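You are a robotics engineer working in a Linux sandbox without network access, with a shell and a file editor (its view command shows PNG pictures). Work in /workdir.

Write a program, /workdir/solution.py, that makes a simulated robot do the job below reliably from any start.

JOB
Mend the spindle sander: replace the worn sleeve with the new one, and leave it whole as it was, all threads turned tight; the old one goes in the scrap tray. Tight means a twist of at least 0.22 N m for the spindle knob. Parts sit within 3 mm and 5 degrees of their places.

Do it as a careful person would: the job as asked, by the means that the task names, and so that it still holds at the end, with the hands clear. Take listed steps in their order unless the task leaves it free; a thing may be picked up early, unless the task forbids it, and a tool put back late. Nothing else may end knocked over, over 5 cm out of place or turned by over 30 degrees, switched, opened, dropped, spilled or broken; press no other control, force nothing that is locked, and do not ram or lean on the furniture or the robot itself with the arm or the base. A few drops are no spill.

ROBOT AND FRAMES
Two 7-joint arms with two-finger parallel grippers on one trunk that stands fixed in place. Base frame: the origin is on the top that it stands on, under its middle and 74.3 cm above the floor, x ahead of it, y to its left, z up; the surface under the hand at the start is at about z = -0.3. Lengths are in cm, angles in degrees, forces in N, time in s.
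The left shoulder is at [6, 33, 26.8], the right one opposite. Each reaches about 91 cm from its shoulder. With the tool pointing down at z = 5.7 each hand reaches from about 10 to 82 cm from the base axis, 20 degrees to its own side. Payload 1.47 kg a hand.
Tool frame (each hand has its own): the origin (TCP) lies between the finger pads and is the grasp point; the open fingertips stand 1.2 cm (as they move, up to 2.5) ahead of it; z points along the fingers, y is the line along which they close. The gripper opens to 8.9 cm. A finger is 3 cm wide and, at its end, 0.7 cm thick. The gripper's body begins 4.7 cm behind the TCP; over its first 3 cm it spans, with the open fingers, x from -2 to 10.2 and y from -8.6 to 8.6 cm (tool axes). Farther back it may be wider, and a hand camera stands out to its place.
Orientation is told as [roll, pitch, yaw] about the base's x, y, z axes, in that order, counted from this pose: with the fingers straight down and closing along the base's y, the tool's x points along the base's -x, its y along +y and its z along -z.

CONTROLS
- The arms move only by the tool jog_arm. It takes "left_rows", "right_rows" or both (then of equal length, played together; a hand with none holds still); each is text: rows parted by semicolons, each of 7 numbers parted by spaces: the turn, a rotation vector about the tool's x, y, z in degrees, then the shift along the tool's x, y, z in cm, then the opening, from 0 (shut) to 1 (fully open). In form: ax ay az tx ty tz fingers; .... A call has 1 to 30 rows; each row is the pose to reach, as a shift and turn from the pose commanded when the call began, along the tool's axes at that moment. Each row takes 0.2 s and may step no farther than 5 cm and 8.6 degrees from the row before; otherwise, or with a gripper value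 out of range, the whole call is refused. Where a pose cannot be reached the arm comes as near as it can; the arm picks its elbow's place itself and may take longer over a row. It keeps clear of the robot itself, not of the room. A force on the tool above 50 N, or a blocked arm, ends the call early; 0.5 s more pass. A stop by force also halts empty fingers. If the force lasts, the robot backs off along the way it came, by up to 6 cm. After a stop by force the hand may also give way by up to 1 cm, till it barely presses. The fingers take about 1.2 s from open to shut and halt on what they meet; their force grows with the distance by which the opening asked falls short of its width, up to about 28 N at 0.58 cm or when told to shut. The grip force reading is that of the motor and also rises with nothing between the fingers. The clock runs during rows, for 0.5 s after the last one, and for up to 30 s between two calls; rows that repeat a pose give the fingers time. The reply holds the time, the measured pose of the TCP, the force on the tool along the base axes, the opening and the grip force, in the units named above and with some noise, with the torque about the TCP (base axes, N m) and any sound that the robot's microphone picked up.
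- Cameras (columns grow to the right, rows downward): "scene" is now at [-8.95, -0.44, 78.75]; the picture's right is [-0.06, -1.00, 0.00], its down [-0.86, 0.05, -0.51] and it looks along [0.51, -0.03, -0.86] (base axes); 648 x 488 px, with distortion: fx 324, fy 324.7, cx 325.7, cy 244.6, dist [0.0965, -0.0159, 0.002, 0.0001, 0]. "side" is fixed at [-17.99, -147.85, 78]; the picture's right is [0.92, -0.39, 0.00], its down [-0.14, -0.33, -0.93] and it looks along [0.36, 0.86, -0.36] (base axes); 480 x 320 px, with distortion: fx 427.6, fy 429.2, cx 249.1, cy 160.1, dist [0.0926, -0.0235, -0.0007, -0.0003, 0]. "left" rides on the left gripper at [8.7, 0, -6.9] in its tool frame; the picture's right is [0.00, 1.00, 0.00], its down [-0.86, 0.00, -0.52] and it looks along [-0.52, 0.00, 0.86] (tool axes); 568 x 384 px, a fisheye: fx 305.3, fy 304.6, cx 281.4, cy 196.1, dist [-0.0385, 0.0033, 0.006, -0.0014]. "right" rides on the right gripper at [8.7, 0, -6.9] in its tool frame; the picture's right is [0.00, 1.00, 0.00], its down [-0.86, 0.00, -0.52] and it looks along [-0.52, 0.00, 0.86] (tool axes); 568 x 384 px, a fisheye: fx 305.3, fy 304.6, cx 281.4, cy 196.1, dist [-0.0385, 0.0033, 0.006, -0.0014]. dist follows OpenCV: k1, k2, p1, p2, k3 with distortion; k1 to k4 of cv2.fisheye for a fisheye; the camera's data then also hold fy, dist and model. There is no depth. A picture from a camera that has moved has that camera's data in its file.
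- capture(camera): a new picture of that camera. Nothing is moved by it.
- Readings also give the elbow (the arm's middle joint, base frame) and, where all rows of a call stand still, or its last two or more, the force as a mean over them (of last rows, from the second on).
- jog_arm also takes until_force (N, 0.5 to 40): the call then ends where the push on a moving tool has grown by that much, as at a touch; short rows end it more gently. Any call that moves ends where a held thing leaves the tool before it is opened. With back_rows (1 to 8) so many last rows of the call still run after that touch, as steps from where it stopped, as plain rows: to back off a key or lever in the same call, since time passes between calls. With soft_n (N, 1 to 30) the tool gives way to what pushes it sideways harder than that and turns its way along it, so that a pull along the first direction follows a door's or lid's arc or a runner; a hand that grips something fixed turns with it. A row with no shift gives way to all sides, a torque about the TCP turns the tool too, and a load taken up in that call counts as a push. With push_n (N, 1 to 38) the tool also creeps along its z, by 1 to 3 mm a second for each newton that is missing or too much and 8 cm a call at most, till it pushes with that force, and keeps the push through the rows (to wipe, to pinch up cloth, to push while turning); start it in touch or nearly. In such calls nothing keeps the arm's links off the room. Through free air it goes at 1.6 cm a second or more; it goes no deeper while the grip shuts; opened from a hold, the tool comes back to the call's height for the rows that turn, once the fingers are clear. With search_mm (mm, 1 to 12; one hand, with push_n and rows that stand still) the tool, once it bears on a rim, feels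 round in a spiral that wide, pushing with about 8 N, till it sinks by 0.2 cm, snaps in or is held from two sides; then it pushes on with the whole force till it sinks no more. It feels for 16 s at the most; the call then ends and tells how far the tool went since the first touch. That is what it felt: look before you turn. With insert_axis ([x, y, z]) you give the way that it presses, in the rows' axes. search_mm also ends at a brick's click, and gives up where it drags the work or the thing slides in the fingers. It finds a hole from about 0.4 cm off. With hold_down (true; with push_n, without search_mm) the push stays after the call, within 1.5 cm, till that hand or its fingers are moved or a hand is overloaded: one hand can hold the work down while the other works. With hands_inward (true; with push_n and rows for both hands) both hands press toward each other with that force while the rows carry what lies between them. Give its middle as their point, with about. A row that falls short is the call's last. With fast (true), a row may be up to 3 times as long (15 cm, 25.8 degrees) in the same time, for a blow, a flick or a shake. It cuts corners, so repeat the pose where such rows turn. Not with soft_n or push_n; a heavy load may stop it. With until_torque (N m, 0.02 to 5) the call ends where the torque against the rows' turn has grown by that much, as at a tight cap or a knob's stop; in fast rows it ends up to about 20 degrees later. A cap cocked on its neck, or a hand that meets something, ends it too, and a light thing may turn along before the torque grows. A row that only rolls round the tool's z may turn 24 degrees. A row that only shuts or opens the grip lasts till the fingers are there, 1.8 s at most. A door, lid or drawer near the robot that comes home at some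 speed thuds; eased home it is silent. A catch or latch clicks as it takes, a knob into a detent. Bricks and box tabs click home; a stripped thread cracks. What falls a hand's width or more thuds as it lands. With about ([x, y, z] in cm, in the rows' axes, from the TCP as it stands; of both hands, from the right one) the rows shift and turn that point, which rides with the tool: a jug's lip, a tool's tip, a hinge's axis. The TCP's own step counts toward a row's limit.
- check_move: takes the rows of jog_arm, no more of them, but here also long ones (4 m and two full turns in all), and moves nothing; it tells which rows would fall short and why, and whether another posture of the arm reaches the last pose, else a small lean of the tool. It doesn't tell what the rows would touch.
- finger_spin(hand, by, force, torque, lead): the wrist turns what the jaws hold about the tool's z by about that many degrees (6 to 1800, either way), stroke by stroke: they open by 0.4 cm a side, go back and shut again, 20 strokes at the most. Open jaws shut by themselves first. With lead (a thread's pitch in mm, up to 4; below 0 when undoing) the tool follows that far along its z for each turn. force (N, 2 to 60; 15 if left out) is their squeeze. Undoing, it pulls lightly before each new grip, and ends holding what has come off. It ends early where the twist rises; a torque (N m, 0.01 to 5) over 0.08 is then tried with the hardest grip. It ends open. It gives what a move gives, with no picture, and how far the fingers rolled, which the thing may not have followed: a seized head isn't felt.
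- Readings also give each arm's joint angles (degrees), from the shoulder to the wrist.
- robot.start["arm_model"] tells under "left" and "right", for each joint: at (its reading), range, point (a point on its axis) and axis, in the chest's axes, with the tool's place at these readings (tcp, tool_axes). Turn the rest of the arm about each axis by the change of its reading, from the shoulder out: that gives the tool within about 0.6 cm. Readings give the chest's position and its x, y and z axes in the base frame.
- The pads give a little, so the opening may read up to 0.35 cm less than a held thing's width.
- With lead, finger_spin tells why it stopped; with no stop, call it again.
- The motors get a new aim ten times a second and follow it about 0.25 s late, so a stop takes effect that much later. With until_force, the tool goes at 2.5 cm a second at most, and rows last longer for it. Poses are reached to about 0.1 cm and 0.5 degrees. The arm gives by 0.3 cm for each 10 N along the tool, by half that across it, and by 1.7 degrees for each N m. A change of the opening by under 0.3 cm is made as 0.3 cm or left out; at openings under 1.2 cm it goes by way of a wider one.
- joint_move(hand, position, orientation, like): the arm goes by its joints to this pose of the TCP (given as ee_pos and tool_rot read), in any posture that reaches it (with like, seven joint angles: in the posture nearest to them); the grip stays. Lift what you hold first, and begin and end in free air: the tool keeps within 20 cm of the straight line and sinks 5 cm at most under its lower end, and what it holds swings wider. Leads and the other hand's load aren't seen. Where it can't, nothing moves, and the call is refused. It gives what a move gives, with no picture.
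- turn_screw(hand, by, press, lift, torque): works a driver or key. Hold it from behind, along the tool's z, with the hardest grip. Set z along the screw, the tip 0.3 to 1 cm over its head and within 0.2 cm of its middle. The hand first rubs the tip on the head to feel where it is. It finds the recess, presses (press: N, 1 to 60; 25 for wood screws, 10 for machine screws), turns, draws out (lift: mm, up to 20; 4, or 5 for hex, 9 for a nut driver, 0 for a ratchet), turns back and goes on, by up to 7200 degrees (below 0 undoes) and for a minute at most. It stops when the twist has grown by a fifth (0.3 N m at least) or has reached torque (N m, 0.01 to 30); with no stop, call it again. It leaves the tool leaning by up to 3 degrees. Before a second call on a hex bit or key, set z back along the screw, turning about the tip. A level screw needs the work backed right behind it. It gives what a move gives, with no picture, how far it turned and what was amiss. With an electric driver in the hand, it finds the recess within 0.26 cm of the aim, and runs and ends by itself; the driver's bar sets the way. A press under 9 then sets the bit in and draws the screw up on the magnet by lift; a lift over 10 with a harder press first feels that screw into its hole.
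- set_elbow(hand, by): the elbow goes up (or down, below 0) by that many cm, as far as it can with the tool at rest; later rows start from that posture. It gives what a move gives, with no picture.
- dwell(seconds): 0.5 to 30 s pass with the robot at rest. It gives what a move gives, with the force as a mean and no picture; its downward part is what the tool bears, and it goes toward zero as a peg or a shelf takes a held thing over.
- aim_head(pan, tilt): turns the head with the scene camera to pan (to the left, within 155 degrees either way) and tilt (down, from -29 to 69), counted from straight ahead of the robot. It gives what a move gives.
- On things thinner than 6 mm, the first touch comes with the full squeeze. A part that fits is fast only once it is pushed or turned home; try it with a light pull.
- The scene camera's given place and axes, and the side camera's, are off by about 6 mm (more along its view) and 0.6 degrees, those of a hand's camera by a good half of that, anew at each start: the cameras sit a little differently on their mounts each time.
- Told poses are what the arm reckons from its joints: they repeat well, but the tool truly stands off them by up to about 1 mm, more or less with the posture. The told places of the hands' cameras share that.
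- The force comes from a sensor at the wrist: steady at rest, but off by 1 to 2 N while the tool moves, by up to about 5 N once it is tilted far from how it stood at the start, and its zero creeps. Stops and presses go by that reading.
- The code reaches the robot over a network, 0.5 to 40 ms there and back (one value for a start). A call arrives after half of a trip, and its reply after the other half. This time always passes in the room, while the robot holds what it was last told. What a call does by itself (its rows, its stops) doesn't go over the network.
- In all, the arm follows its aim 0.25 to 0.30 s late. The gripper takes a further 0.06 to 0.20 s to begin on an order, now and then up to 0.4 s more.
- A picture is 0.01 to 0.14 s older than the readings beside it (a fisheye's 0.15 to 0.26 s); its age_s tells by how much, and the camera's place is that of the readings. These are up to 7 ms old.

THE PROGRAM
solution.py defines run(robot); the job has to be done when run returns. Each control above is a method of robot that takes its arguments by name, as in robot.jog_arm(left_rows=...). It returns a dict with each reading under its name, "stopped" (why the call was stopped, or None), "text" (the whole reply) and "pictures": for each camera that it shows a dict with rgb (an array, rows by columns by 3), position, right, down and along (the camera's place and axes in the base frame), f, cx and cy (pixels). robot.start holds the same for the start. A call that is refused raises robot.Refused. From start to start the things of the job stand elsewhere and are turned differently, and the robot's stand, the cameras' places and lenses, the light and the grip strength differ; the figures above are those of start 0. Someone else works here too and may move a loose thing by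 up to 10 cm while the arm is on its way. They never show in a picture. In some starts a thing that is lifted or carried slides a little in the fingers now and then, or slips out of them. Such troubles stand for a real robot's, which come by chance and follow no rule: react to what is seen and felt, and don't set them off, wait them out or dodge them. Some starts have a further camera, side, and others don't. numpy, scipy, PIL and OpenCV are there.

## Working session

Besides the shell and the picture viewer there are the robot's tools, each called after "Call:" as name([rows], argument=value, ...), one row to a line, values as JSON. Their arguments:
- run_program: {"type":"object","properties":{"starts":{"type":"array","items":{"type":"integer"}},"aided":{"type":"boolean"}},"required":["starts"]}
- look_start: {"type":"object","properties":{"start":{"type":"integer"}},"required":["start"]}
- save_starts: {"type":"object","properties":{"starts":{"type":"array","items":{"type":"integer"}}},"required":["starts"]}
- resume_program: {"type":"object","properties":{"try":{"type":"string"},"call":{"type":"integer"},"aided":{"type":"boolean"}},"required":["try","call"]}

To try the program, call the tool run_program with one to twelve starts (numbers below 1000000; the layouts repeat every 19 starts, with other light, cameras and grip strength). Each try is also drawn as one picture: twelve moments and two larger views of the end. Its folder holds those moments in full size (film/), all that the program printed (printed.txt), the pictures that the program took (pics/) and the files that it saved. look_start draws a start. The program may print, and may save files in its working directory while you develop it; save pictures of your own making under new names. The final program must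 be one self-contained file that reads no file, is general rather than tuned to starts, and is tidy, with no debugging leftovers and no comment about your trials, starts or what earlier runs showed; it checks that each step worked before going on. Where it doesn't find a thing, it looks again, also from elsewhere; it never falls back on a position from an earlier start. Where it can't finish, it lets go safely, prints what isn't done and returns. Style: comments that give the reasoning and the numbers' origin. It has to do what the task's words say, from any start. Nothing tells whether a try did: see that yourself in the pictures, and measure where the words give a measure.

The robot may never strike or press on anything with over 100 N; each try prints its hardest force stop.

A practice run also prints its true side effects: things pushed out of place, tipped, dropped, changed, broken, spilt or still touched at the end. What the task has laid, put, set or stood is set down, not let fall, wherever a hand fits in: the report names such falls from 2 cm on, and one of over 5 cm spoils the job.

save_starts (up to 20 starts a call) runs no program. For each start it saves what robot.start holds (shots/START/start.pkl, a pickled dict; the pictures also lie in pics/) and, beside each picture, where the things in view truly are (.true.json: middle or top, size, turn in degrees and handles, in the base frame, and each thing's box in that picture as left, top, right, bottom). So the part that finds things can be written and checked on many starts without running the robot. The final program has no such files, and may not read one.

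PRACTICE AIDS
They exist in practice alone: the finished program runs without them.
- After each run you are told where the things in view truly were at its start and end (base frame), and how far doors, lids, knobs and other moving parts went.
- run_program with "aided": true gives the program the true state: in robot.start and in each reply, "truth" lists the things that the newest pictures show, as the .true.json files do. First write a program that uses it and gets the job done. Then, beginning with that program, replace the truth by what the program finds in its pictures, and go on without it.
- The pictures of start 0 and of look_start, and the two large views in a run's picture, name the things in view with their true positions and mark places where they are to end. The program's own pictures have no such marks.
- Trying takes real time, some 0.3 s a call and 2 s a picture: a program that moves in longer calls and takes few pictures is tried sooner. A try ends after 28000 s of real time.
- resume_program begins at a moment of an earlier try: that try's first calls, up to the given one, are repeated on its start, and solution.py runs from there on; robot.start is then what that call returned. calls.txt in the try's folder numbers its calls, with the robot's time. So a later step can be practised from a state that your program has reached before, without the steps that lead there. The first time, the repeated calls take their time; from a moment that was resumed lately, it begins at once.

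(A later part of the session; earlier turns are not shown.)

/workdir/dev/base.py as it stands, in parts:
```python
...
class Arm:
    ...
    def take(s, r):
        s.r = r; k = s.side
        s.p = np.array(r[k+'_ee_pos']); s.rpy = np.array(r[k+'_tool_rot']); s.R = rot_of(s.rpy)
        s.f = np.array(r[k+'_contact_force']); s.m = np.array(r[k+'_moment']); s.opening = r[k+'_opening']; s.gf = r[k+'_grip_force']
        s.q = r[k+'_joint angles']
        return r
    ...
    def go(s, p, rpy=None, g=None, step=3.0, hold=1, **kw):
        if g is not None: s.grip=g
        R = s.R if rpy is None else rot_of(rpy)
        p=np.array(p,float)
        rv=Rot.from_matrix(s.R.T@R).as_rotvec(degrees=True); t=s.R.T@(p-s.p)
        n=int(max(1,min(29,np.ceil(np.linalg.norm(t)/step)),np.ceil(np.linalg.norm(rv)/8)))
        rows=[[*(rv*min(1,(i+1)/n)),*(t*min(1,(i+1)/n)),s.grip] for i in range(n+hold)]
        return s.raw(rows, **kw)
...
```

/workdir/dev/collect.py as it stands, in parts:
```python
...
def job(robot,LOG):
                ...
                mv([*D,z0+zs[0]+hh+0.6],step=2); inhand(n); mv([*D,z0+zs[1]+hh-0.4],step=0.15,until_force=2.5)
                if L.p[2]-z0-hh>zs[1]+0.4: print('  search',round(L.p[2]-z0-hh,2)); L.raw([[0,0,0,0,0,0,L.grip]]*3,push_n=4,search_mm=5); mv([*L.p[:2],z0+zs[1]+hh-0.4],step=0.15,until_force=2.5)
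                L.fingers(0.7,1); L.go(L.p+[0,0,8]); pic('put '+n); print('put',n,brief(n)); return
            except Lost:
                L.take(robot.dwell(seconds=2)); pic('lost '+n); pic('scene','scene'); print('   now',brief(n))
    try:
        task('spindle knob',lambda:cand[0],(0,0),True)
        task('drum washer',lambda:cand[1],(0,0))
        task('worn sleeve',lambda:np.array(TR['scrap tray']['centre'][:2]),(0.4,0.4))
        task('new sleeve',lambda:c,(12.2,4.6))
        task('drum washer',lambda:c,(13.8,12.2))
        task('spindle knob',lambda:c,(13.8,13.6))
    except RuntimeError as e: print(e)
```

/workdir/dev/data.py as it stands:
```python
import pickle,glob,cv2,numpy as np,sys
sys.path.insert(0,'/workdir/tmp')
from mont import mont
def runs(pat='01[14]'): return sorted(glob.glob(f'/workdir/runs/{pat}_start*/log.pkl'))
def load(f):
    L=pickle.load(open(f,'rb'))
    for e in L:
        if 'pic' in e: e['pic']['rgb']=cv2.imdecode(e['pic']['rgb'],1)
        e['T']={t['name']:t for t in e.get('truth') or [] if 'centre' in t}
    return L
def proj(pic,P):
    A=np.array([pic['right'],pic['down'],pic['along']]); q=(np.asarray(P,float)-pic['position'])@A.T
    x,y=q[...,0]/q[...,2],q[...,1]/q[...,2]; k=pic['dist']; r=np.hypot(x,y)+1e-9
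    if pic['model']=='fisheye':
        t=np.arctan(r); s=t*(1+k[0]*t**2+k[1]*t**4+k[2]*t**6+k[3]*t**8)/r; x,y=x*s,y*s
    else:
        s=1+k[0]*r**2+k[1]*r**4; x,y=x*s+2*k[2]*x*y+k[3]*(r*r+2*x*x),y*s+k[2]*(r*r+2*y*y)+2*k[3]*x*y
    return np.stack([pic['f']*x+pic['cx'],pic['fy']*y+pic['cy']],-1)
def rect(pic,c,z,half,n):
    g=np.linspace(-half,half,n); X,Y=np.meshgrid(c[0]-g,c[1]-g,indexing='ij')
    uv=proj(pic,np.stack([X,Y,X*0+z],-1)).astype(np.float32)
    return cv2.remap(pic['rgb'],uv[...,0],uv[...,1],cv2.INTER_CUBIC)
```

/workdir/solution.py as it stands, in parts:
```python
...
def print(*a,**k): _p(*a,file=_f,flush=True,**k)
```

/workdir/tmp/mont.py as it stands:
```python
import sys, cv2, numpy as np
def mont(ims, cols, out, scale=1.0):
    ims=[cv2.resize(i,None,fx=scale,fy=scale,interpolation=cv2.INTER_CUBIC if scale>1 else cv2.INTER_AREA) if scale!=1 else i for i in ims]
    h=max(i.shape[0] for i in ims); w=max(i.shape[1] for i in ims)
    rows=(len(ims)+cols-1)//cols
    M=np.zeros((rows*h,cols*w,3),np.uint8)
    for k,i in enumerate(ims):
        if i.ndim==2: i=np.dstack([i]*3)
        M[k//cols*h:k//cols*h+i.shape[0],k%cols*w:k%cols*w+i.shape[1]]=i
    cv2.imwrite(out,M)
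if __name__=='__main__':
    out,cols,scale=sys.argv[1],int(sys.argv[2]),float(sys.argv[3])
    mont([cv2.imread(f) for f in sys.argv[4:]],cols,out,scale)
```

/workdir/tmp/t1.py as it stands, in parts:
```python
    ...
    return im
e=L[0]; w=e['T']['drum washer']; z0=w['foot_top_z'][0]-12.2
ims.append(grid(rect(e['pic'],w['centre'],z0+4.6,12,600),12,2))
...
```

View /workdir/tmp/m.png

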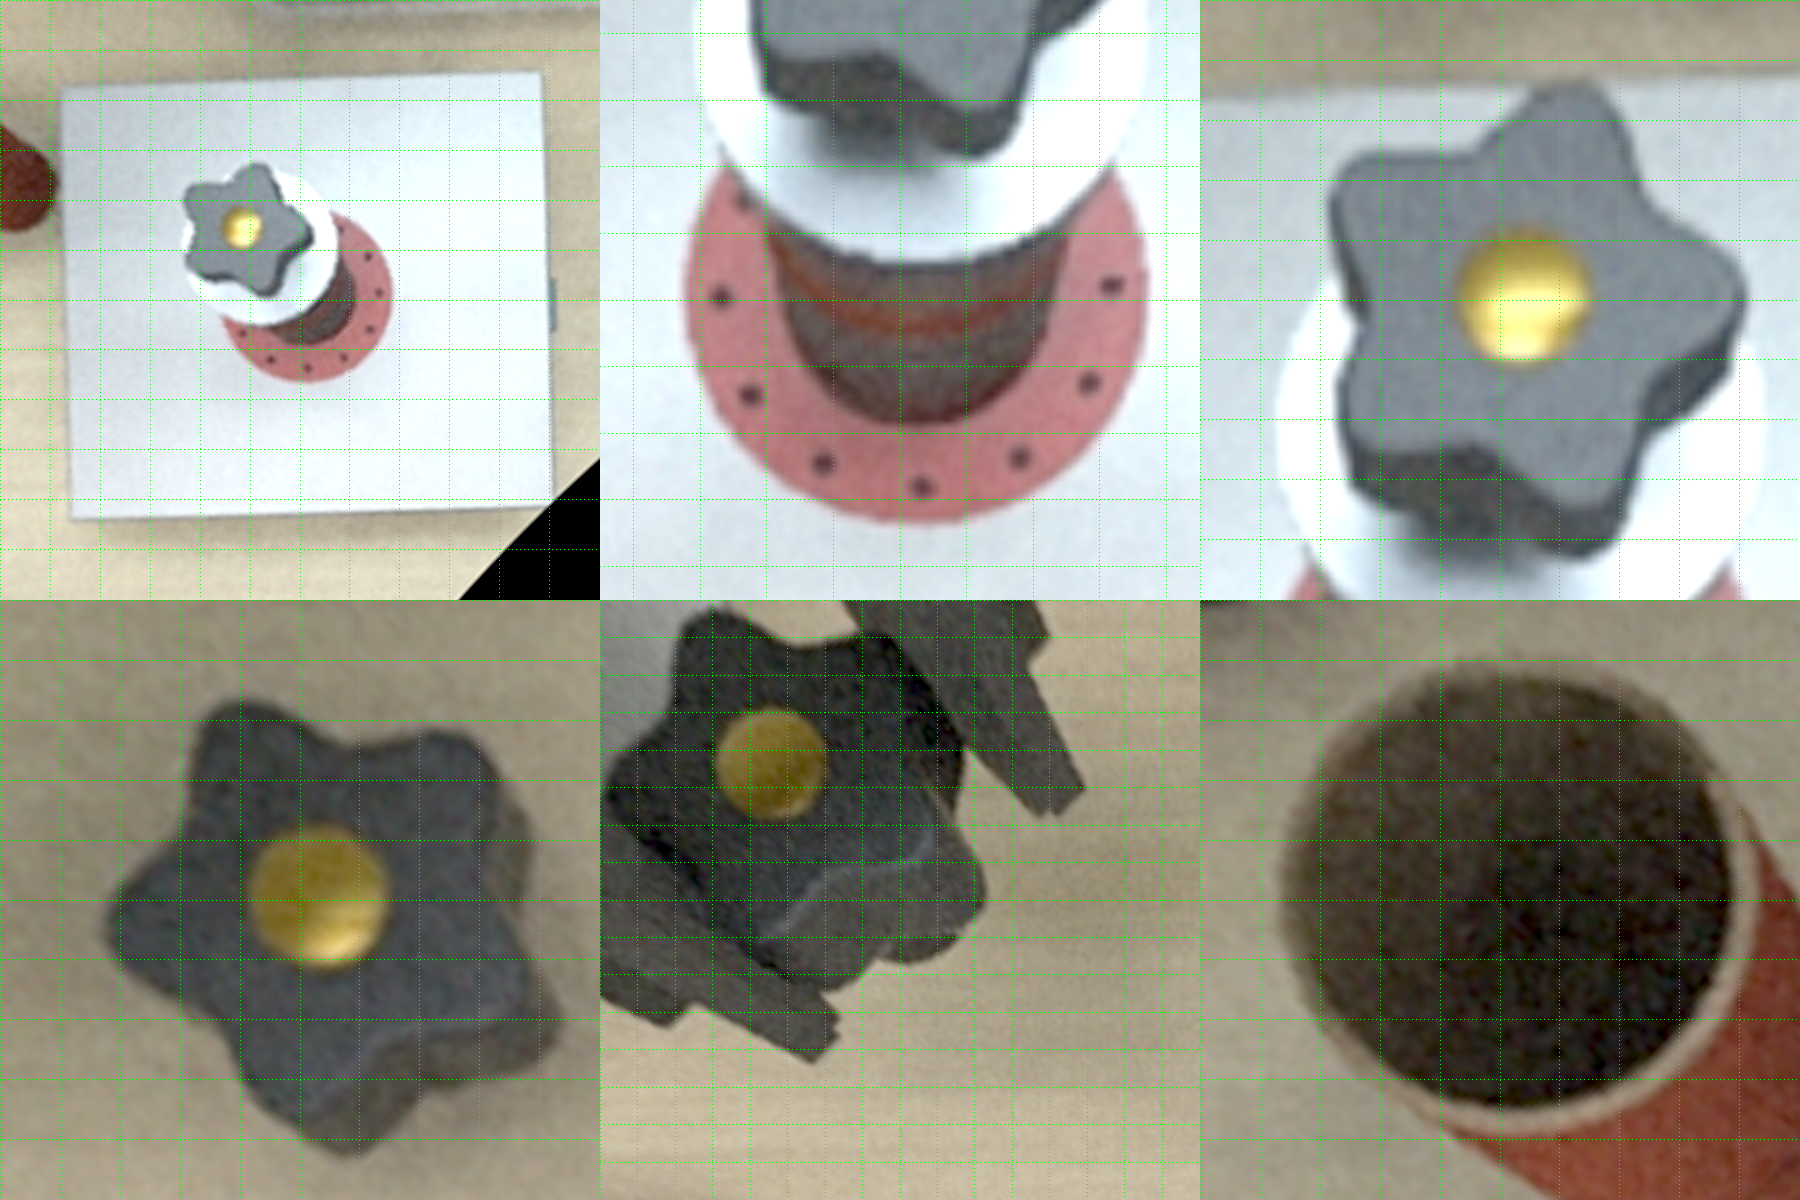

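```bash
cd /workdir; cat > tmp/t2.py <<'E'
import sys; sys.path.insert(0,'dev')
from data import *
import collections
S=collections.defaultdict(list)
def feat(rgb):
    l=np.log(cv2.GaussianBlur(rgb.astype(np.float32),(0,0),1.0)+10)
    return np.dstack([l[...,0]-l[...,1],l[...,1]-l[...,2],l.mean(-1)])
def wood(F):
    m=(F[...,1]>0.12)&(F[...,1]<0.6)&(F[...,0]>-0.1)&(F[...,0]<0.4)&(F[...,2]>4.2)
    return np.median(F[m],0)
for f in runs():
    L=load(f); W=[]
    w=L[0]['T']['drum washer']; c=np.array(w['centre'][:2]); z0=w['foot_top_z'][0]-12.2
    for e in L:
        pic=e['pic']; F=feat(pic['rgb']); wd=wood(F)
        if e['cam']=='left': W.append(wd)
        else: ws=wd
        def put(n,P):
            uv=proj(pic,P).round().astype(int)
            if 0<=uv[0]<F.shape[1] and 0<=uv[1]<F.shape[0]: S[n].append(F[uv[1],uv[0]]-wd)
        u=e['R'][:,0]; v=e['R'][:,1]; T=e['T']; tag=e['tag']
        if tag=='cal':
            put('ring',np.r_[c,z0+4.6]+u*2.5); put('plate',np.r_[c,z0+4.6]+u*5); put('brass',np.r_[c,z0+15.6]); put('knobtop cal',np.r_[c,z0+15.6]+v*1.0)
            put('worn',np.r_[c,z0+6]+u*2.1)
            if 'scrap tray' in T: put('tray',np.array(T['scrap tray']['centre'])-[0,0,1.5])
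        k,_,n=tag.partition(' ')
        if n in T and k in('far','near','held'):
            p=np.array(T[n]['centre'])
            if 'sleeve' in n: put(tag+' side',p+u*2.1+[0,0,-1]); put(tag+' in',p+[0,0,3.8]+v*1)
            if 'washer' in n and(p[2]<3 or k=='held'): put(tag+' top',p+[0,0,.45]-u*1.7); put(tag+' top',p+[0,0,.45]+u*1.7);put(tag+' top',p+[0,0,.45]+v*1.7)
            if 'knob' in n: put(tag+' top',p+[0,0,1.25]-u*1.05); put(tag+' brass',p+[0,0,1.25])
    print(f[18:26],np.mean(W,0).round(2),np.std(W,0).round(2),ws.round(2))
for n,v in S.items(): print(f'{n:26s}',*[np.percentile(np.array(v)[:,i],[2,50,98]).astype(float).round(2) for i in range(3)])
E
python3 tmp/t2.py
```

```text
start1/l [0.11 0.28 4.91] [0.01 0.01 0.07] [-0.01  0.16  4.48]
start2/l [0.05 0.21 5.  ] [0.01 0.   0.06] [0.02 0.16 4.68]
start3/l [0.05 0.26 4.92] [0.01 0.02 0.09] [0.03 0.23 4.6 ]
start10/ [0.1  0.24 5.14] [0.01 0.01 0.07] [0.07 0.22 4.91]
start11/ [0.13 0.31 4.8 ] [0.02 0.01 0.1 ] [0.1  0.21 4.62]
start13/ [0.06 0.2  4.96] [0.02 0.01 0.09] [0.06 0.21 4.74]
start14/ [0.07 0.22 4.84] [0.01 0.01 0.1 ] [0.05 0.21 4.55]
start15/ [0.13 0.32 5.01] [0.01 0.02 0.07] [0.03 0.21 4.5 ]
start16/ [0.04 0.22 4.88] [0.01 0.   0.06] [0.06 0.27 4.54]
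start4/l [0.09 0.25 4.95] [0.01 0.01 0.08] [-0.    0.16  4.63]
start5/l [0.08 0.25 4.9 ] [0.01 0.01 0.11] [0.06 0.24 4.58]
start6/l [0.05 0.22 4.83] [0.01 0.01 0.07] [-0.04  0.15  4.72]
start7/l [0.12 0.27 4.95] [0.01 0.01 0.08] [0.03 0.17 4.56]
start8/l [0.1  0.26 5.26] [0.02 0.02 0.09] [0.05 0.2  4.59]
start9/l [0.08 0.24 4.86] [0.01 0.01 0.09] [0.01 0.17 4.61]
ring                       [0.4  0.62 0.7 ] [-0.23 -0.19 -0.14] [-1.1  -0.68 -0.3 ]
plate                      [-0.14 -0.11 -0.09] [-0.26 -0.24 -0.21] [-0.07  0.24  0.51]
brass                      [-0.06  0.12  0.17] [0.19 0.67 0.89] [-1.29 -0.58  0.33]
knobtop cal                [-0.17 -0.12  0.07] [-0.28 -0.24  0.33] [-1.69 -0.95 -0.37]
worn                       [0.06 0.22 0.53] [-0.2  -0.12 -0.07] [-1.58 -1.23 -0.7 ]
tray                       [-0.63 -0.54 -0.46] [-0.74 -0.7  -0.66] [-0.41 -0.3  -0.15]
held spindle knob top      [-0.17 -0.08  0.18] [-0.27 -0.13  0.83] [-1.85 -1.4  -0.18]
held spindle knob brass    [-0.11  0.13  0.21] [-0.17  0.72  0.93] [-2.02 -1.32 -0.54]
held drum washer top       [-0.14 -0.1  -0.03] [-0.25 -0.17 -0.05] [-1.42 -0.64 -0.17]
far worn sleeve side       [0.05 0.12 0.24] [-0.18 -0.13 -0.1 ] [-1.27 -1.17 -0.98]
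far worn sleeve in         [-0.13 -0.12 -0.1 ] [-0.27 -0.24 -0.22] [-1.29 -1.08 -0.97]
near worn sleeve side      [0.07 0.1  0.21] [-0.15 -0.13 -0.09] [-1.25 -1.14 -0.95]
near worn sleeve in        [-0.17 -0.13 -0.08] [-0.26 -0.24 -0.21] [-1.66 -1.35 -1.2 ]
held worn sleeve side      [-0.05  0.07  0.14] [-0.33 -0.12 -0.04] [-1.44 -1.01 -0.65]
held worn sleeve in        [-0.15  0.08  0.14] [-0.23 -0.04  0.1 ] [-2.51 -2.1  -1.29]
far new sleeve side        [0.63 0.75 0.79] [0.04 0.17 0.25] [-1.53 -1.19 -0.99]
far new sleeve in          [0.03 0.1  0.2 ] [-0.03  0.    0.12] [-1.74 -1.51 -1.23]
near new sleeve side       [0.68 0.76 0.79] [-0.01  0.15  0.25] [-1.58 -1.18 -0.92]
near new sleeve in         [0.04 0.09 0.13] [-0.04  0.03  0.07] [-2.06 -1.74 -1.23]
held new sleeve side       [0.72 0.77 0.8 ] [0.07 0.14 0.25] [-1.42 -1.16 -0.76]
held new sleeve in         [-0.02  0.09  0.14] [-0.24  0.04  0.1 ] [-2.56 -1.63 -1.14]
far drum washer top        [-0.16 -0.14 -0.05] [-0.29 -0.26 -0.19] [0.12 0.4  0.52]
near drum washer top       [-0.15 -0.13 -0.1 ] [-0.27 -0.23 -0.17] [-0.46 -0.26  0.37]
far spindle knob top       [-0.14 -0.13  0.05] [-0.27 -0.24  0.16] [-0.87 -0.66 -0.41]
far spindle knob brass     [-0.07  0.06  0.12] [0.13 0.45 0.78] [-0.69 -0.07  0.29]
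near spindle knob top      [-0.16 -0.12  0.11] [-0.26 -0.19  0.52] [-1.48 -1.3  -0.93]
near spindle knob brass    [0.04 0.12 0.15] [0.24 0.71 0.89] [-1.14 -0.74 -0.26]
```

```bash
cd /workdir
cat > dev/p1_vision.py <<'E'
"""Change the sleeve of a spindle sander.

The stack on the spindle is, from below: rubber drum with the sleeve round it, washer, star knob.
One hand unscrews the knob, lays knob and washer aside, stands the worn sleeve in the scrap tray,
slides the new one over the drum, puts washer and knob back and tightens the knob.

Every part is found by fitting its outline to pictures of the hand's camera: before it is gripped,
again in the fingers, and once more after it is let go. Lengths are in cm, angles in degrees.
"""
import cv2
import numpy as np
from scipy import ndimage
from scipy.optimize import least_squares
from scipy.spatial.transform import Rotation

# Sizes of the things, measured in pictures rectified to their planes. Heights are over the bench.
PLATE_HALF = np.array([8.7, 9.7])   # the sander's steel table, front to back and side to side
PLATE_TOP = 4.6
RING_R = 3.5                        # the red throat ring round the spindle
DRUM_TOP = 12.2
STUD_TOP = 13.8
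KNOB_TOP = 15.6
PITCH = 0.125                       # an M8 right-hand thread
TRAY_HALF = np.array([7.0, 6.5])
TRAY_FLOOR, TRAY_RIM = 0.4, 4.0

UP = np.array([0.0, 0.0, 1.0])


def turn(axis, degrees):
    return Rotation.from_euler(axis, degrees, degrees=True).as_matrix()


def unit(v):
    return v / (np.linalg.norm(v, axis=-1, keepdims=True) + 1e-12)


def bearing(v):
    return np.degrees(np.arctan2(v[1], v[0]))


def heading(degrees):
    return np.array([np.cos(np.radians(degrees)), np.sin(np.radians(degrees)), 0.0])


def wrap(degrees, period=360.0):
    return (degrees + period / 2) % period - period / 2


def apart(a, b):
    """Level distance between two points."""
    return np.hypot(a[0] - b[0], a[1] - b[1])


def ramp(x, zero, one):
    return np.clip((x - zero) / (one - zero), 0.0, 1.0)


# ------------------------------------------------------------------------------------ pictures

class View:
    """A picture with its camera. Colours are taken relative to the wood of the bench, which fills
    much of every picture and so cancels the camera's exposure and colour cast."""

    def __init__(self, picture, mount=np.zeros(6)):
        self.picture = picture
        self.set_mount(mount)
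        rgb = picture["rgb"].astype(np.float32)
        log = np.log(cv2.GaussianBlur(rgb, (0, 0), 1.0) + 10)   # the 10 calms the grain in the dark
        tone = np.dstack([log[..., 0] - log[..., 1], log[..., 1] - log[..., 2], log.mean(axis=2)])
        woody = (np.abs(tone[..., 0] - 0.15) < 0.25) & (np.abs(tone[..., 1] - 0.38) < 0.24)
        woody &= tone[..., 2] > np.percentile(tone[..., 2], 45)
        wood = np.median(tone[woody], axis=0) if woody.sum() > 500 else np.array([0.1, 0.25, 4.9])
        self.red, self.yellow, self.light = np.moveaxis(tone - wood, 2, 0).astype(np.float32)
        self.colour = cv2.GaussianBlur(rgb, (0, 0), 0.6) / np.exp(wood[2], dtype=np.float32)
        self.hidden = np.zeros(rgb.shape[:2], np.float32)       # 1 where the hand's own fingers are
        self.masks = {}

    def set_mount(self, mount):
        """Correct the told camera pose by a shift and a rotation vector in the camera's axes."""
        told = np.column_stack([self.picture[k] for k in ("right", "down", "along")])
        self.eye = self.picture["position"] + told @ mount[:3]
        self.axes = told @ Rotation.from_rotvec(mount[3:], degrees=True).as_matrix()

    def project(self, points):
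        pic, k = self.picture, self.picture["dist"]
        q = (points - self.eye) @ self.axes
        depth = np.maximum(q[..., 2], 1e-3)
        x, y = q[..., 0] / depth, q[..., 1] / depth
        r = np.hypot(x, y) + 1e-9
        if pic["model"] == "fisheye":
            t = np.arctan(r)
            scale = t * (1 + t * t * np.polyval(k[3::-1], t * t)) / r
            u, v = x * scale, y * scale
        else:
            r2 = np.minimum(r * r, 4.0)     # beyond the picture's corners the polynomial folds back
            scale = 1 + r2 * (k[0] + r2 * (k[1] + r2 * k[4]))
            u = x * scale + 2 * k[2] * x * y + k[3] * (r2 + 2 * x * x)
            v = y * scale + k[2] * (r2 + 2 * y * y) + 2 * k[3] * x * y
        return np.stack([pic["f"] * u + pic["cx"], pic["fy"] * v + pic["cy"]], axis=-1)

    def sample(self, image, points, outside=0.0):
        """The image's values where the points appear."""
        pixels = np.moveaxis(self.project(points), -1, 0)[::-1]
        if image.ndim == 2:
            return ndimage.map_coordinates(image, pixels, order=1, cval=outside)
        return np.stack([ndimage.map_coordinates(image[..., c], pixels, order=1, mode="nearest")
                         for c in range(3)], axis=-1)

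    def shows(self, points):
        return self.sample(self.hidden, points, outside=1.0) < 0.5

    def hide(self, corners):
        cv2.fillConvexPoly(self.hidden, cv2.convexHull(self.project(corners).astype(np.int32)), 1.0)

    def mask(self, name):
        """How well each pixel has a material's colour, from 0 to 1. The ramps lie between these
        (red, yellow, light) tones: wood (0, 0, 0), steel (-0.11, -0.24, 0.2), ring (0.6, -0.2,
        -0.7), new sleeve (0.75, 0.15, -1.2), worn sleeve (0.15, -0.12, -1.2), knob (-0.12, -0.24,
        -0.5 to -1.7), brass (0.1, 0.7, any), tray (-0.55, -0.7, -0.3)."""
        if name not in self.masks:
            red, yellow, light = self.red, self.yellow, self.light
            self.masks[name] = {
                "wood": lambda: (ramp(abs(red), 0.22, 0.14) * ramp(abs(yellow - 0.03), 0.17, 0.12)
                                 * ramp(light, -1.0, -0.8)),
                "steel": lambda: (ramp(yellow, -0.06, -0.17) * ramp(abs(red + 0.1), 0.25, 0.12)
                                  * ramp(light, -1.2, -0.8)),
                "ring": lambda: ramp(red, 0.2, 0.45) * ramp(yellow, 0.02, -0.08),
                "new": lambda: ramp(red, 0.3, 0.55) * ramp(yellow, -0.14, -0.04),
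                "worn": lambda: ramp(light, -0.45, -0.85) * ramp(red, -0.1, 0.0) * ramp(red, 0.7, 0.55),
                "knob": lambda: (ramp(light + 2 * yellow, -0.5, -0.85) * ramp(light, -0.1, -0.35)
                                 * ramp(abs(red + 0.1), 0.25, 0.12)),
                "brass": lambda: ramp(yellow, 0.05, 0.3) * ramp(red, 0.45, 0.3),
                "hollow": lambda: ramp(light, -0.3, -1.5),
                "tray": lambda: ramp(red + yellow, -0.55, -0.9),
            }[name]() * (1 - self.hidden)
        return self.masks[name]


# -------------------------------------------------------------------------------------- shapes

# The mix of R, G and B that falls most surely from a material to what lies round it. The steel
# washer mirrors its surroundings and has no such mix: any change of colour counts as its edge.
EDGE_MIX = {"ring": (1, -1, 0), "new": (1, -1, 0), "brass": (0.5, 0.5, -1), "tray": (-1, 0, 1),
            "worn": (-0.3, -0.4, -0.3), "knob": (-0.6, -0.4, 0), "hollow": (-0.4, -0.4, -0.2),
            "steel": (0, 0, 0)}


def circle(radius, count=48):
    angle = (np.arange(count) + 0.5) * 2 * np.pi / count
    radius = radius(angle) if callable(radius) else radius
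    return np.column_stack([radius * np.cos(angle), radius * np.sin(angle), np.zeros(count)])


def rectangle(half, per_side=14):
    corners = np.array([[1, 1, 0], [-1, 1, 0], [-1, -1, 0], [1, -1, 0], [1, 1, 0]]) * [*half, 0]
    part = np.linspace(0.08, 0.92, per_side)[:, None]
    return np.vstack([a + part * (b - a) for a, b in zip(corners, corners[1:])])


def edge(points, along, outward, eye, material):
    """Edge points, each with the direction in which the eye sees across the edge, outward."""
    across = unit(np.cross(along, points - eye))
    across *= np.where(np.sum(across * outward, axis=1) < 0, -1, 1)[:, None]
    return points, across, np.full(len(points), material, dtype=object)


def tangents(loop):
    return unit(np.roll(loop, -1, axis=0) - np.roll(loop, 1, axis=0))


def face(loop, z, eye, material):
    along = tangents(loop)
    return edge(loop + z * UP, along, np.cross(along, UP), eye, material)


def prism(loop, low, high, eye, material, rims):
    """The edges of an upright prism. rims(end seen, wall seen) picks the stretches of its rims."""
    along = tangents(loop)
    outward = np.cross(along, UP)
    facing = np.sum(outward * (eye - loop), axis=1)
    edges = []
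    for z, normal in ((low, -UP), (high, UP)):
        keep = rims((eye - z * UP) @ normal > 0, facing > 0)
        away = np.where(facing[:, None] > 0, normal, outward)
        edges.append(edge(loop[keep] + z * UP, along[keep], away[keep], eye, material))
    count = max(1, int((high - low) / 0.45))
    levels = (low + (np.arange(count) + 0.5) * (high - low) / count)[:, None] * UP
    for i in np.flatnonzero(facing * np.roll(facing, 1) < 0):
        share = facing[i] / (facing[i] - facing[i - 1])
        edges.append(edge(loop[i] + share * (loop[i - 1] - loop[i]) + levels, UP, outward[i], eye, material))
    return edges


def sleeve_shape(material):
    """The outer wall as far as it is seen, and the dark bore inside the pale rim."""
    def shape(eye):
        edges = prism(circle(2.1), -3.8, 3.8, eye, material, lambda end, wall: wall)
        if abs(eye[2]) - 3.8 > 0.25 * np.linalg.norm(eye):
            edges.append(face(circle(BORE, 32), np.copysign(3.8, eye[2]), eye, "hollow"))
        return edges
    return shape


def washer_shape(eye):
    return prism(circle(WR, 64), -WH, WH, eye, "steel", lambda end, wall: end | wall)


def washer_top(eye):
    return [face(circle(WR), WH, eye, "steel")]


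def lobes(angle):
    return K[0] + K[1] * np.cos(5 * angle)


def knob_shape(eye):
    """Outline of the five-lobed head on its hub (a lobe points along x), and the brass insert."""
    edges = (prism(circle(lobes, 60), K[2], K[3], eye, "knob", np.logical_xor)
             + prism(circle(K[4], 24), K[5], K[2], eye, "knob", np.logical_xor))
    points, across, material = (np.concatenate(e) for e in zip(*edges))
    # Black on black shows nothing: keep an edge only if the ray just outside it misses the knob.
    ray = (points + 0.1 * across)[:, None] + np.linspace(-3, 3, 25)[:, None] * unit(points - eye)[:, None]
    x, y, z = np.moveaxis(ray, 2, 0)
    free = ~((abs(z) < 1.25) & (np.hypot(x, y) < np.where(z > K[2], lobes(np.arctan2(y, x)), K[4]))).any(axis=1)
    edges = [(points[free], across[free], material[free])]
    if unit(eye)[2] > 0.35:
        edges.append(face(circle(K[6], 24), K[7], eye, "brass"))
    return edges


def spindle_marks(eye):
    """The ring, where the stack doesn't cover it, and the brass insert; origin on the bench."""
    points, across, material = face(circle(RING_R, 72), PLATE_TOP, eye, "ring")
    washer_level = points + (eye - points) * (DRUM_TOP - PLATE_TOP) / (eye[2] - PLATE_TOP)
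    free = (np.hypot(*washer_level[:, :2].T) > 2.8) & (points[:, :2] @ unit(eye[:2]) > -1.5)
    return [(points[free], across[free], material[free]), face(circle(K[6], 36), KNOB_TOP, eye, "brass")]


K = [1.72, 0.28, 0.0, 1.2, 0.9, -1.25, 0.55, 1.25]
BORE, WR, WH = 1.93, 2.4, 0.45

# ------------------------------------------------------------------------------------- fitting

def outline(view, shape, rot, pos):
    """A shape's edges in its own axes, as this view would see them."""
    return (np.concatenate(e) for e in zip(*shape((view.eye - pos) @ rot)))


def best_pose(views, shape, poses, shifts, band):
    """Of all poses, each with all shifts, the one that best has the shape's colour just inside
    its outline (by band) and not just outside. Returns the score, from 0 to 1, and the pose."""
    best = (-np.inf, None, None)
    for rot, pos in poses:
        total, seen, count = np.zeros(len(shifts)), np.zeros(len(shifts)), 0
        for view in views:
            points, across, material = outline(view, shape, rot, pos)
            points, across = points @ rot.T + pos + shifts[:, None], across @ rot.T
            count += len(material)
            for name in set(material):
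                at, step = points[:, material == name], band * across[material == name]
                shown = view.shows(at + step) & view.shows(at - step)
                fall = view.sample(view.mask(name), at - step) - view.sample(view.mask(name), at + step)
                total += (fall * shown).sum(axis=1)
                seen += shown.sum(axis=1)
        score = total / np.maximum(seen, 0.6 * count)
        if score.max() > best[0]:
            best = (score.max(), rot, pos + shifts[score.argmax()])
    return best


def grid(reach, step, first=(1, 0, 0), second=(0, 1, 0)):
    steps = np.arange(-round(reach / step), round(reach / step) + 1) * step
    return (steps[:, None, None] * np.array(first) + steps[:, None] * np.array(second)).reshape(-1, 3)


def trace(view, shape, rot, pos, reach):
    """Seek the picture's edge across each edge point. Gives the points that have one, the planes
    through the camera in which they lie (in its axes), and how many points were in sight."""
    points, across, material = outline(view, shape, rot, pos)
    at, across = points @ rot.T + pos, across @ rot.T
    pixel = np.linalg.norm(at - view.eye, axis=1, keepdims=True) / view.picture["f"]
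    half = int(max(2 * reach / pixel.mean(), 4)) + 2
    offsets = np.arange(-half, half + 1) * 0.5                  # in pixels
    along = unit(np.cross(across, at - view.eye)) * pixel
    lines = at[:, None] + offsets[:, None] * (across * pixel)[:, None]
    profile = np.mean([view.sample(view.colour, lines + s * along[:, None]) for s in (-1.2, 0, 1.2)], axis=0)
    fall = profile[:, :-4] - profile[:, 4:]
    mix = np.array([EDGE_MIX[name] for name in material], float)[:, None]
    change = np.hypot(fall.mean(axis=2), 1.5 * (fall[..., 0] - fall[..., 2]))
    strength = np.where(mix.any(axis=2), np.sum(fall * mix, axis=2), change)
    peak = strength[:, 1:-1].argmax(axis=1) + 1
    before, top, after = (strength[np.arange(len(peak)), peak + s] for s in (-1, 0, 1))
    offset = offsets[peak + 2] + 0.25 * (before - after) / np.minimum(before - 2 * top + after, -1e-9)
    shown = view.shows(at + 2 * pixel * across) & view.shows(at - 2 * pixel * across)
    # Grain makes steps of about 1 % of the wood's brightness; an edge has to stand out from that.
    good = shown & (top > 0.025) & (top >= before) & (top >= after)
    planes = unit(np.cross(along, at + offset[:, None] * pixel * across - view.eye)) @ view.axes
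    return points[good], planes[good], max(shown.sum(), 0.5 * len(shown))


def fit(views, shape, pose_of, spread, reaches=(0.3, 0.15, 0.08)):
    """Refine pose_of(x) from x = 0 until the outline lies on the pictures' edges; spread says how
    far each unknown is expected from 0. Returns x and the share of the outline that is confirmed."""
    def misses(x):
        rot, pos = pose_of(x)
        return np.concatenate([
            np.sum(unit(points @ rot.T + pos - view.eye) @ view.axes * planes, axis=1) * view.picture["f"]
            for view, (points, planes, _) in zip(views, traces)])

    def cost(x):
        miss = misses(x)    # in pixels; Cauchy's loss lets stray edges count for little
        return np.concatenate([np.sign(miss) * np.sqrt(np.log1p((miss / 0.7) ** 2)), x / spread])

    x = np.zeros(len(spread))
    for reach in reaches:
        traces = [trace(view, shape, *pose_of(x), reach) for view in views]
        x = least_squares(cost, x, x_scale=spread, xtol=1e-4, ftol=1e-5).x
    return x, np.sum(abs(misses(x)) < 1.2) / sum(count for _, _, count in traces)


def spots(view, material, z, size, middle, reach, count):
    """Places on the level z, within reach of middle, that have a patch of the material about
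    size across with little of it round about; the likeliest first."""
    step = 0.5
    places = grid(reach + size, step) + [middle[0], middle[1], z]
    side = int(np.sqrt(len(places)))
    plan = view.sample(view.mask(material), places).reshape(side, side)
    width = size / step
    score = cv2.GaussianBlur(plan, (0, 0), 0.25 * width) - cv2.GaussianBlur(plan, (0, 0), 0.6 * width)
    peaks = np.flatnonzero((score == ndimage.maximum_filter(score, int(width))) & (score > 0.1))
    peaks = [i for i in peaks[np.argsort(-score.ravel()[peaks])] if apart(places[i], middle) <= reach]
    return [places[i] for i in peaks[:count]]


def fingertip(opening):
    """How far the fingertips stand ahead of the TCP: they swing out on an arc as they shut."""
    return np.interp(opening, [0, 3, 4.7, 6, 7.2, 8.9], [2.43, 2.38, 2.2, 2.0, 1.72, 1.2])


def hide_fingers(view, pos, rot, opening):
    for side in (-1, 1):
        corners = [(x, side * (opening / 2 + y), z) for x in (-1.6, 1.6)
                   for y, z in ((-0.1, fingertip(opening) + 0.1), (0.9, fingertip(opening) + 0.1), (-0.1, -2), (1.6, -2))]
        view.hide(pos + np.array(corners) @ rot.T)
        corners = [(x, side * (opening / 2 + y), z) for x in (-1.8, 1.8)
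                   for y, z in ((0.3, -0.8), (1.8, -0.8), (0.3, -5), (5, -5))]
        view.hide(pos + np.array(corners) @ rot.T)
E
cat > tmp/t3.py <<'E'
import sys; sys.path.insert(0,'dev')
from data import *
from p1_vision import *
import time
out={}
for f in runs():
    L=load(f); w=L[0]['T']['drum washer']; c=np.array([*w['centre'][:2],w['foot_top_z'][0]-12.2])
    touch=float(open(f.replace('log.pkl','log.txt' if '014' in f else 'printed.txt')).readline().split()[1])
    c[2]+=touch-18.04
    t=time.time()
    V=[View(e['pic']) for e in L if e['tag']=='cal']
    def cal(V):
        def pose_of(x):
            for v in V: v.set_mount(x[2:])
            return np.eye(3),c+[x[0],x[1],0]
        return fit(V,spindle_marks,pose_of,np.array([1,1,.3,.3,.3,.35,.35,.35]),(0.7,0.4,0.2,0.08))
    x2,_=cal([V[i] for i in (0,1,2,3,4)])
    x,s=cal(V); dt=time.time()-t
    for v in V: v.set_mount(x[2:])
    p=c+[x[0],x[1],0]
    per=[fit([v],lambda e:spindle_marks(e)[1:],lambda y:(np.eye(3),p+[y[0],y[1],0]),np.array([1,1.]))[0] for v in V]
    per2=[fit([v],lambda e:spindle_marks(e)[:1],lambda y:(np.eye(3),p+[y[0],y[1],0]),np.array([1,1.]))[0] for v in V]
    print(f[18:25],x.round(2),round(s,2),(x2-x).round(2)[:5],np.abs(per).max().round(3),np.abs(per2).max().round(3),round(dt,1))
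    out[f]=(x[2:],p,c)
pickle.dump(out,open('tmp/cal.pkl','wb'))
for i in range(19):
    s=pickle.load(open(f'shots/{i}/start.pkl','rb')); print(i,[int(s[k+'_joint angles'][j]) for k in('left','right') for j in (1,2)],end='')
E
python3 tmp/t3.py
```

```text
start1/ [-0.02  0.04  0.27  0.37  0.35  0.12  0.25  0.18] 0.99 [ 0.    0.    0.   -0.04 -0.05] 0.065 0.073 0.2
start2/ [ 0.08  0.06 -0.29  0.19  0.64  0.34 -0.02  0.09] 1.0 [-0.   -0.   -0.   -0.02  0.  ] 0.033 0.043 0.2
start3/ [-0.04  0.05 -0.36  0.15  0.73  0.31  0.38  0.33] 0.97 [ 0.    0.   -0.01  0.01  0.02] 0.083 0.046 0.2
start10 [-0.01  0.04  0.04  0.09  0.93  0.84  0.11  0.16] 1.0 [ 0.   -0.    0.01 -0.01 -0.01] 0.04 0.07 0.2
start11 [-0.02 -0.11 -0.38  0.11  0.08  0.28 -0.09  0.26] 0.94 [-0.   -0.    0.01 -0.   -0.06] 0.132 0.075 0.2
start13 [ 0.04 -0.05  0.09  0.03 -0.28 -0.02  0.17  0.15] 1.0 [-0.   -0.   -0.   -0.01 -0.01] 0.043 0.072 0.2
start14 [-0.1   0.06  0.16  0.35  0.64  0.14  0.02  0.03] 0.98 [-0.    0.01 -0.01 -0.07 -0.08] 0.061 0.095 0.2
start15 [-0.    0.   -0.34  0.19  0.09  0.25 -0.3  -0.07] 1.0 [ 0.    0.    0.01 -0.   -0.  ] 0.026 0.061 0.2
start16 [ 0.06  0.02 -0.17  0.18  0.02  0.34 -0.12 -0.1 ] 0.97 [ 0.01 -0.    0.01 -0.02 -0.01] 0.07 0.108 0.2
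start4/ [-0.    0.02  0.14  0.26  0.39  0.62 -0.1   0.06] 1.0 [-0.   -0.   -0.01  0.01 -0.03] 0.045 0.086 0.2
start5/ [ 0.    0.01 -0.04  0.01  1.03  0.38  0.16  0.  ] 0.97 [ 0.01  0.01 -0.02 -0.03 -0.03] 0.053 0.077 0.2
start6/ [-0.02 -0.01  0.25 -0.02  0.95  0.98  0.29  0.06] 1.0 [ 0.   -0.01  0.01  0.   -0.02] 0.043 0.066 0.2
start7/ [ 0.05 -0.    0.2   0.13  0.26  0.48  0.28  0.31] 1.0 [-0.   -0.   -0.02  0.01 -0.01] 0.051 0.065 0.2
start8/ [ 0.03 -0.1   0.06 -0.16  0.28  0.48  0.03  0.08] 1.0 [ 0.    0.    0.   -0.01 -0.01] 0.061 0.047 0.2
start9/ [ 0.02  0.08 -0.09 -0.08  1.33  0.13  0.06  0.17] 0.99 [-0.    0.   -0.02 -0.01  0.  ] 0.047 0.058 0.2
0 [-22, -13, -33, -25]1 [-38, -27, 2, 9]2 [-30, -15, -15, -11]3 [-21, -15, -22, -18]4 [-17, -18, -21, -20]5 [-26, -14, -32, -26]6 [-41, -35, -15, -7]7 [-17, -14, -23, -19]8 [-43, -26, -15, 4]9 [-27, -19, -24, -19]10 [-43, -37, 8, 12]11 [-31, -16, -10, 0]12 [-21, -15, -35, -55]13 [-51, -43, -15, 4]14 [-19, -12, -25, -20]15 [-41, -48, -22, -19]16 [9, 15, -13, 45]17 [-26, -25, -19, -17]18 [-17, -12, -26, -23]
```

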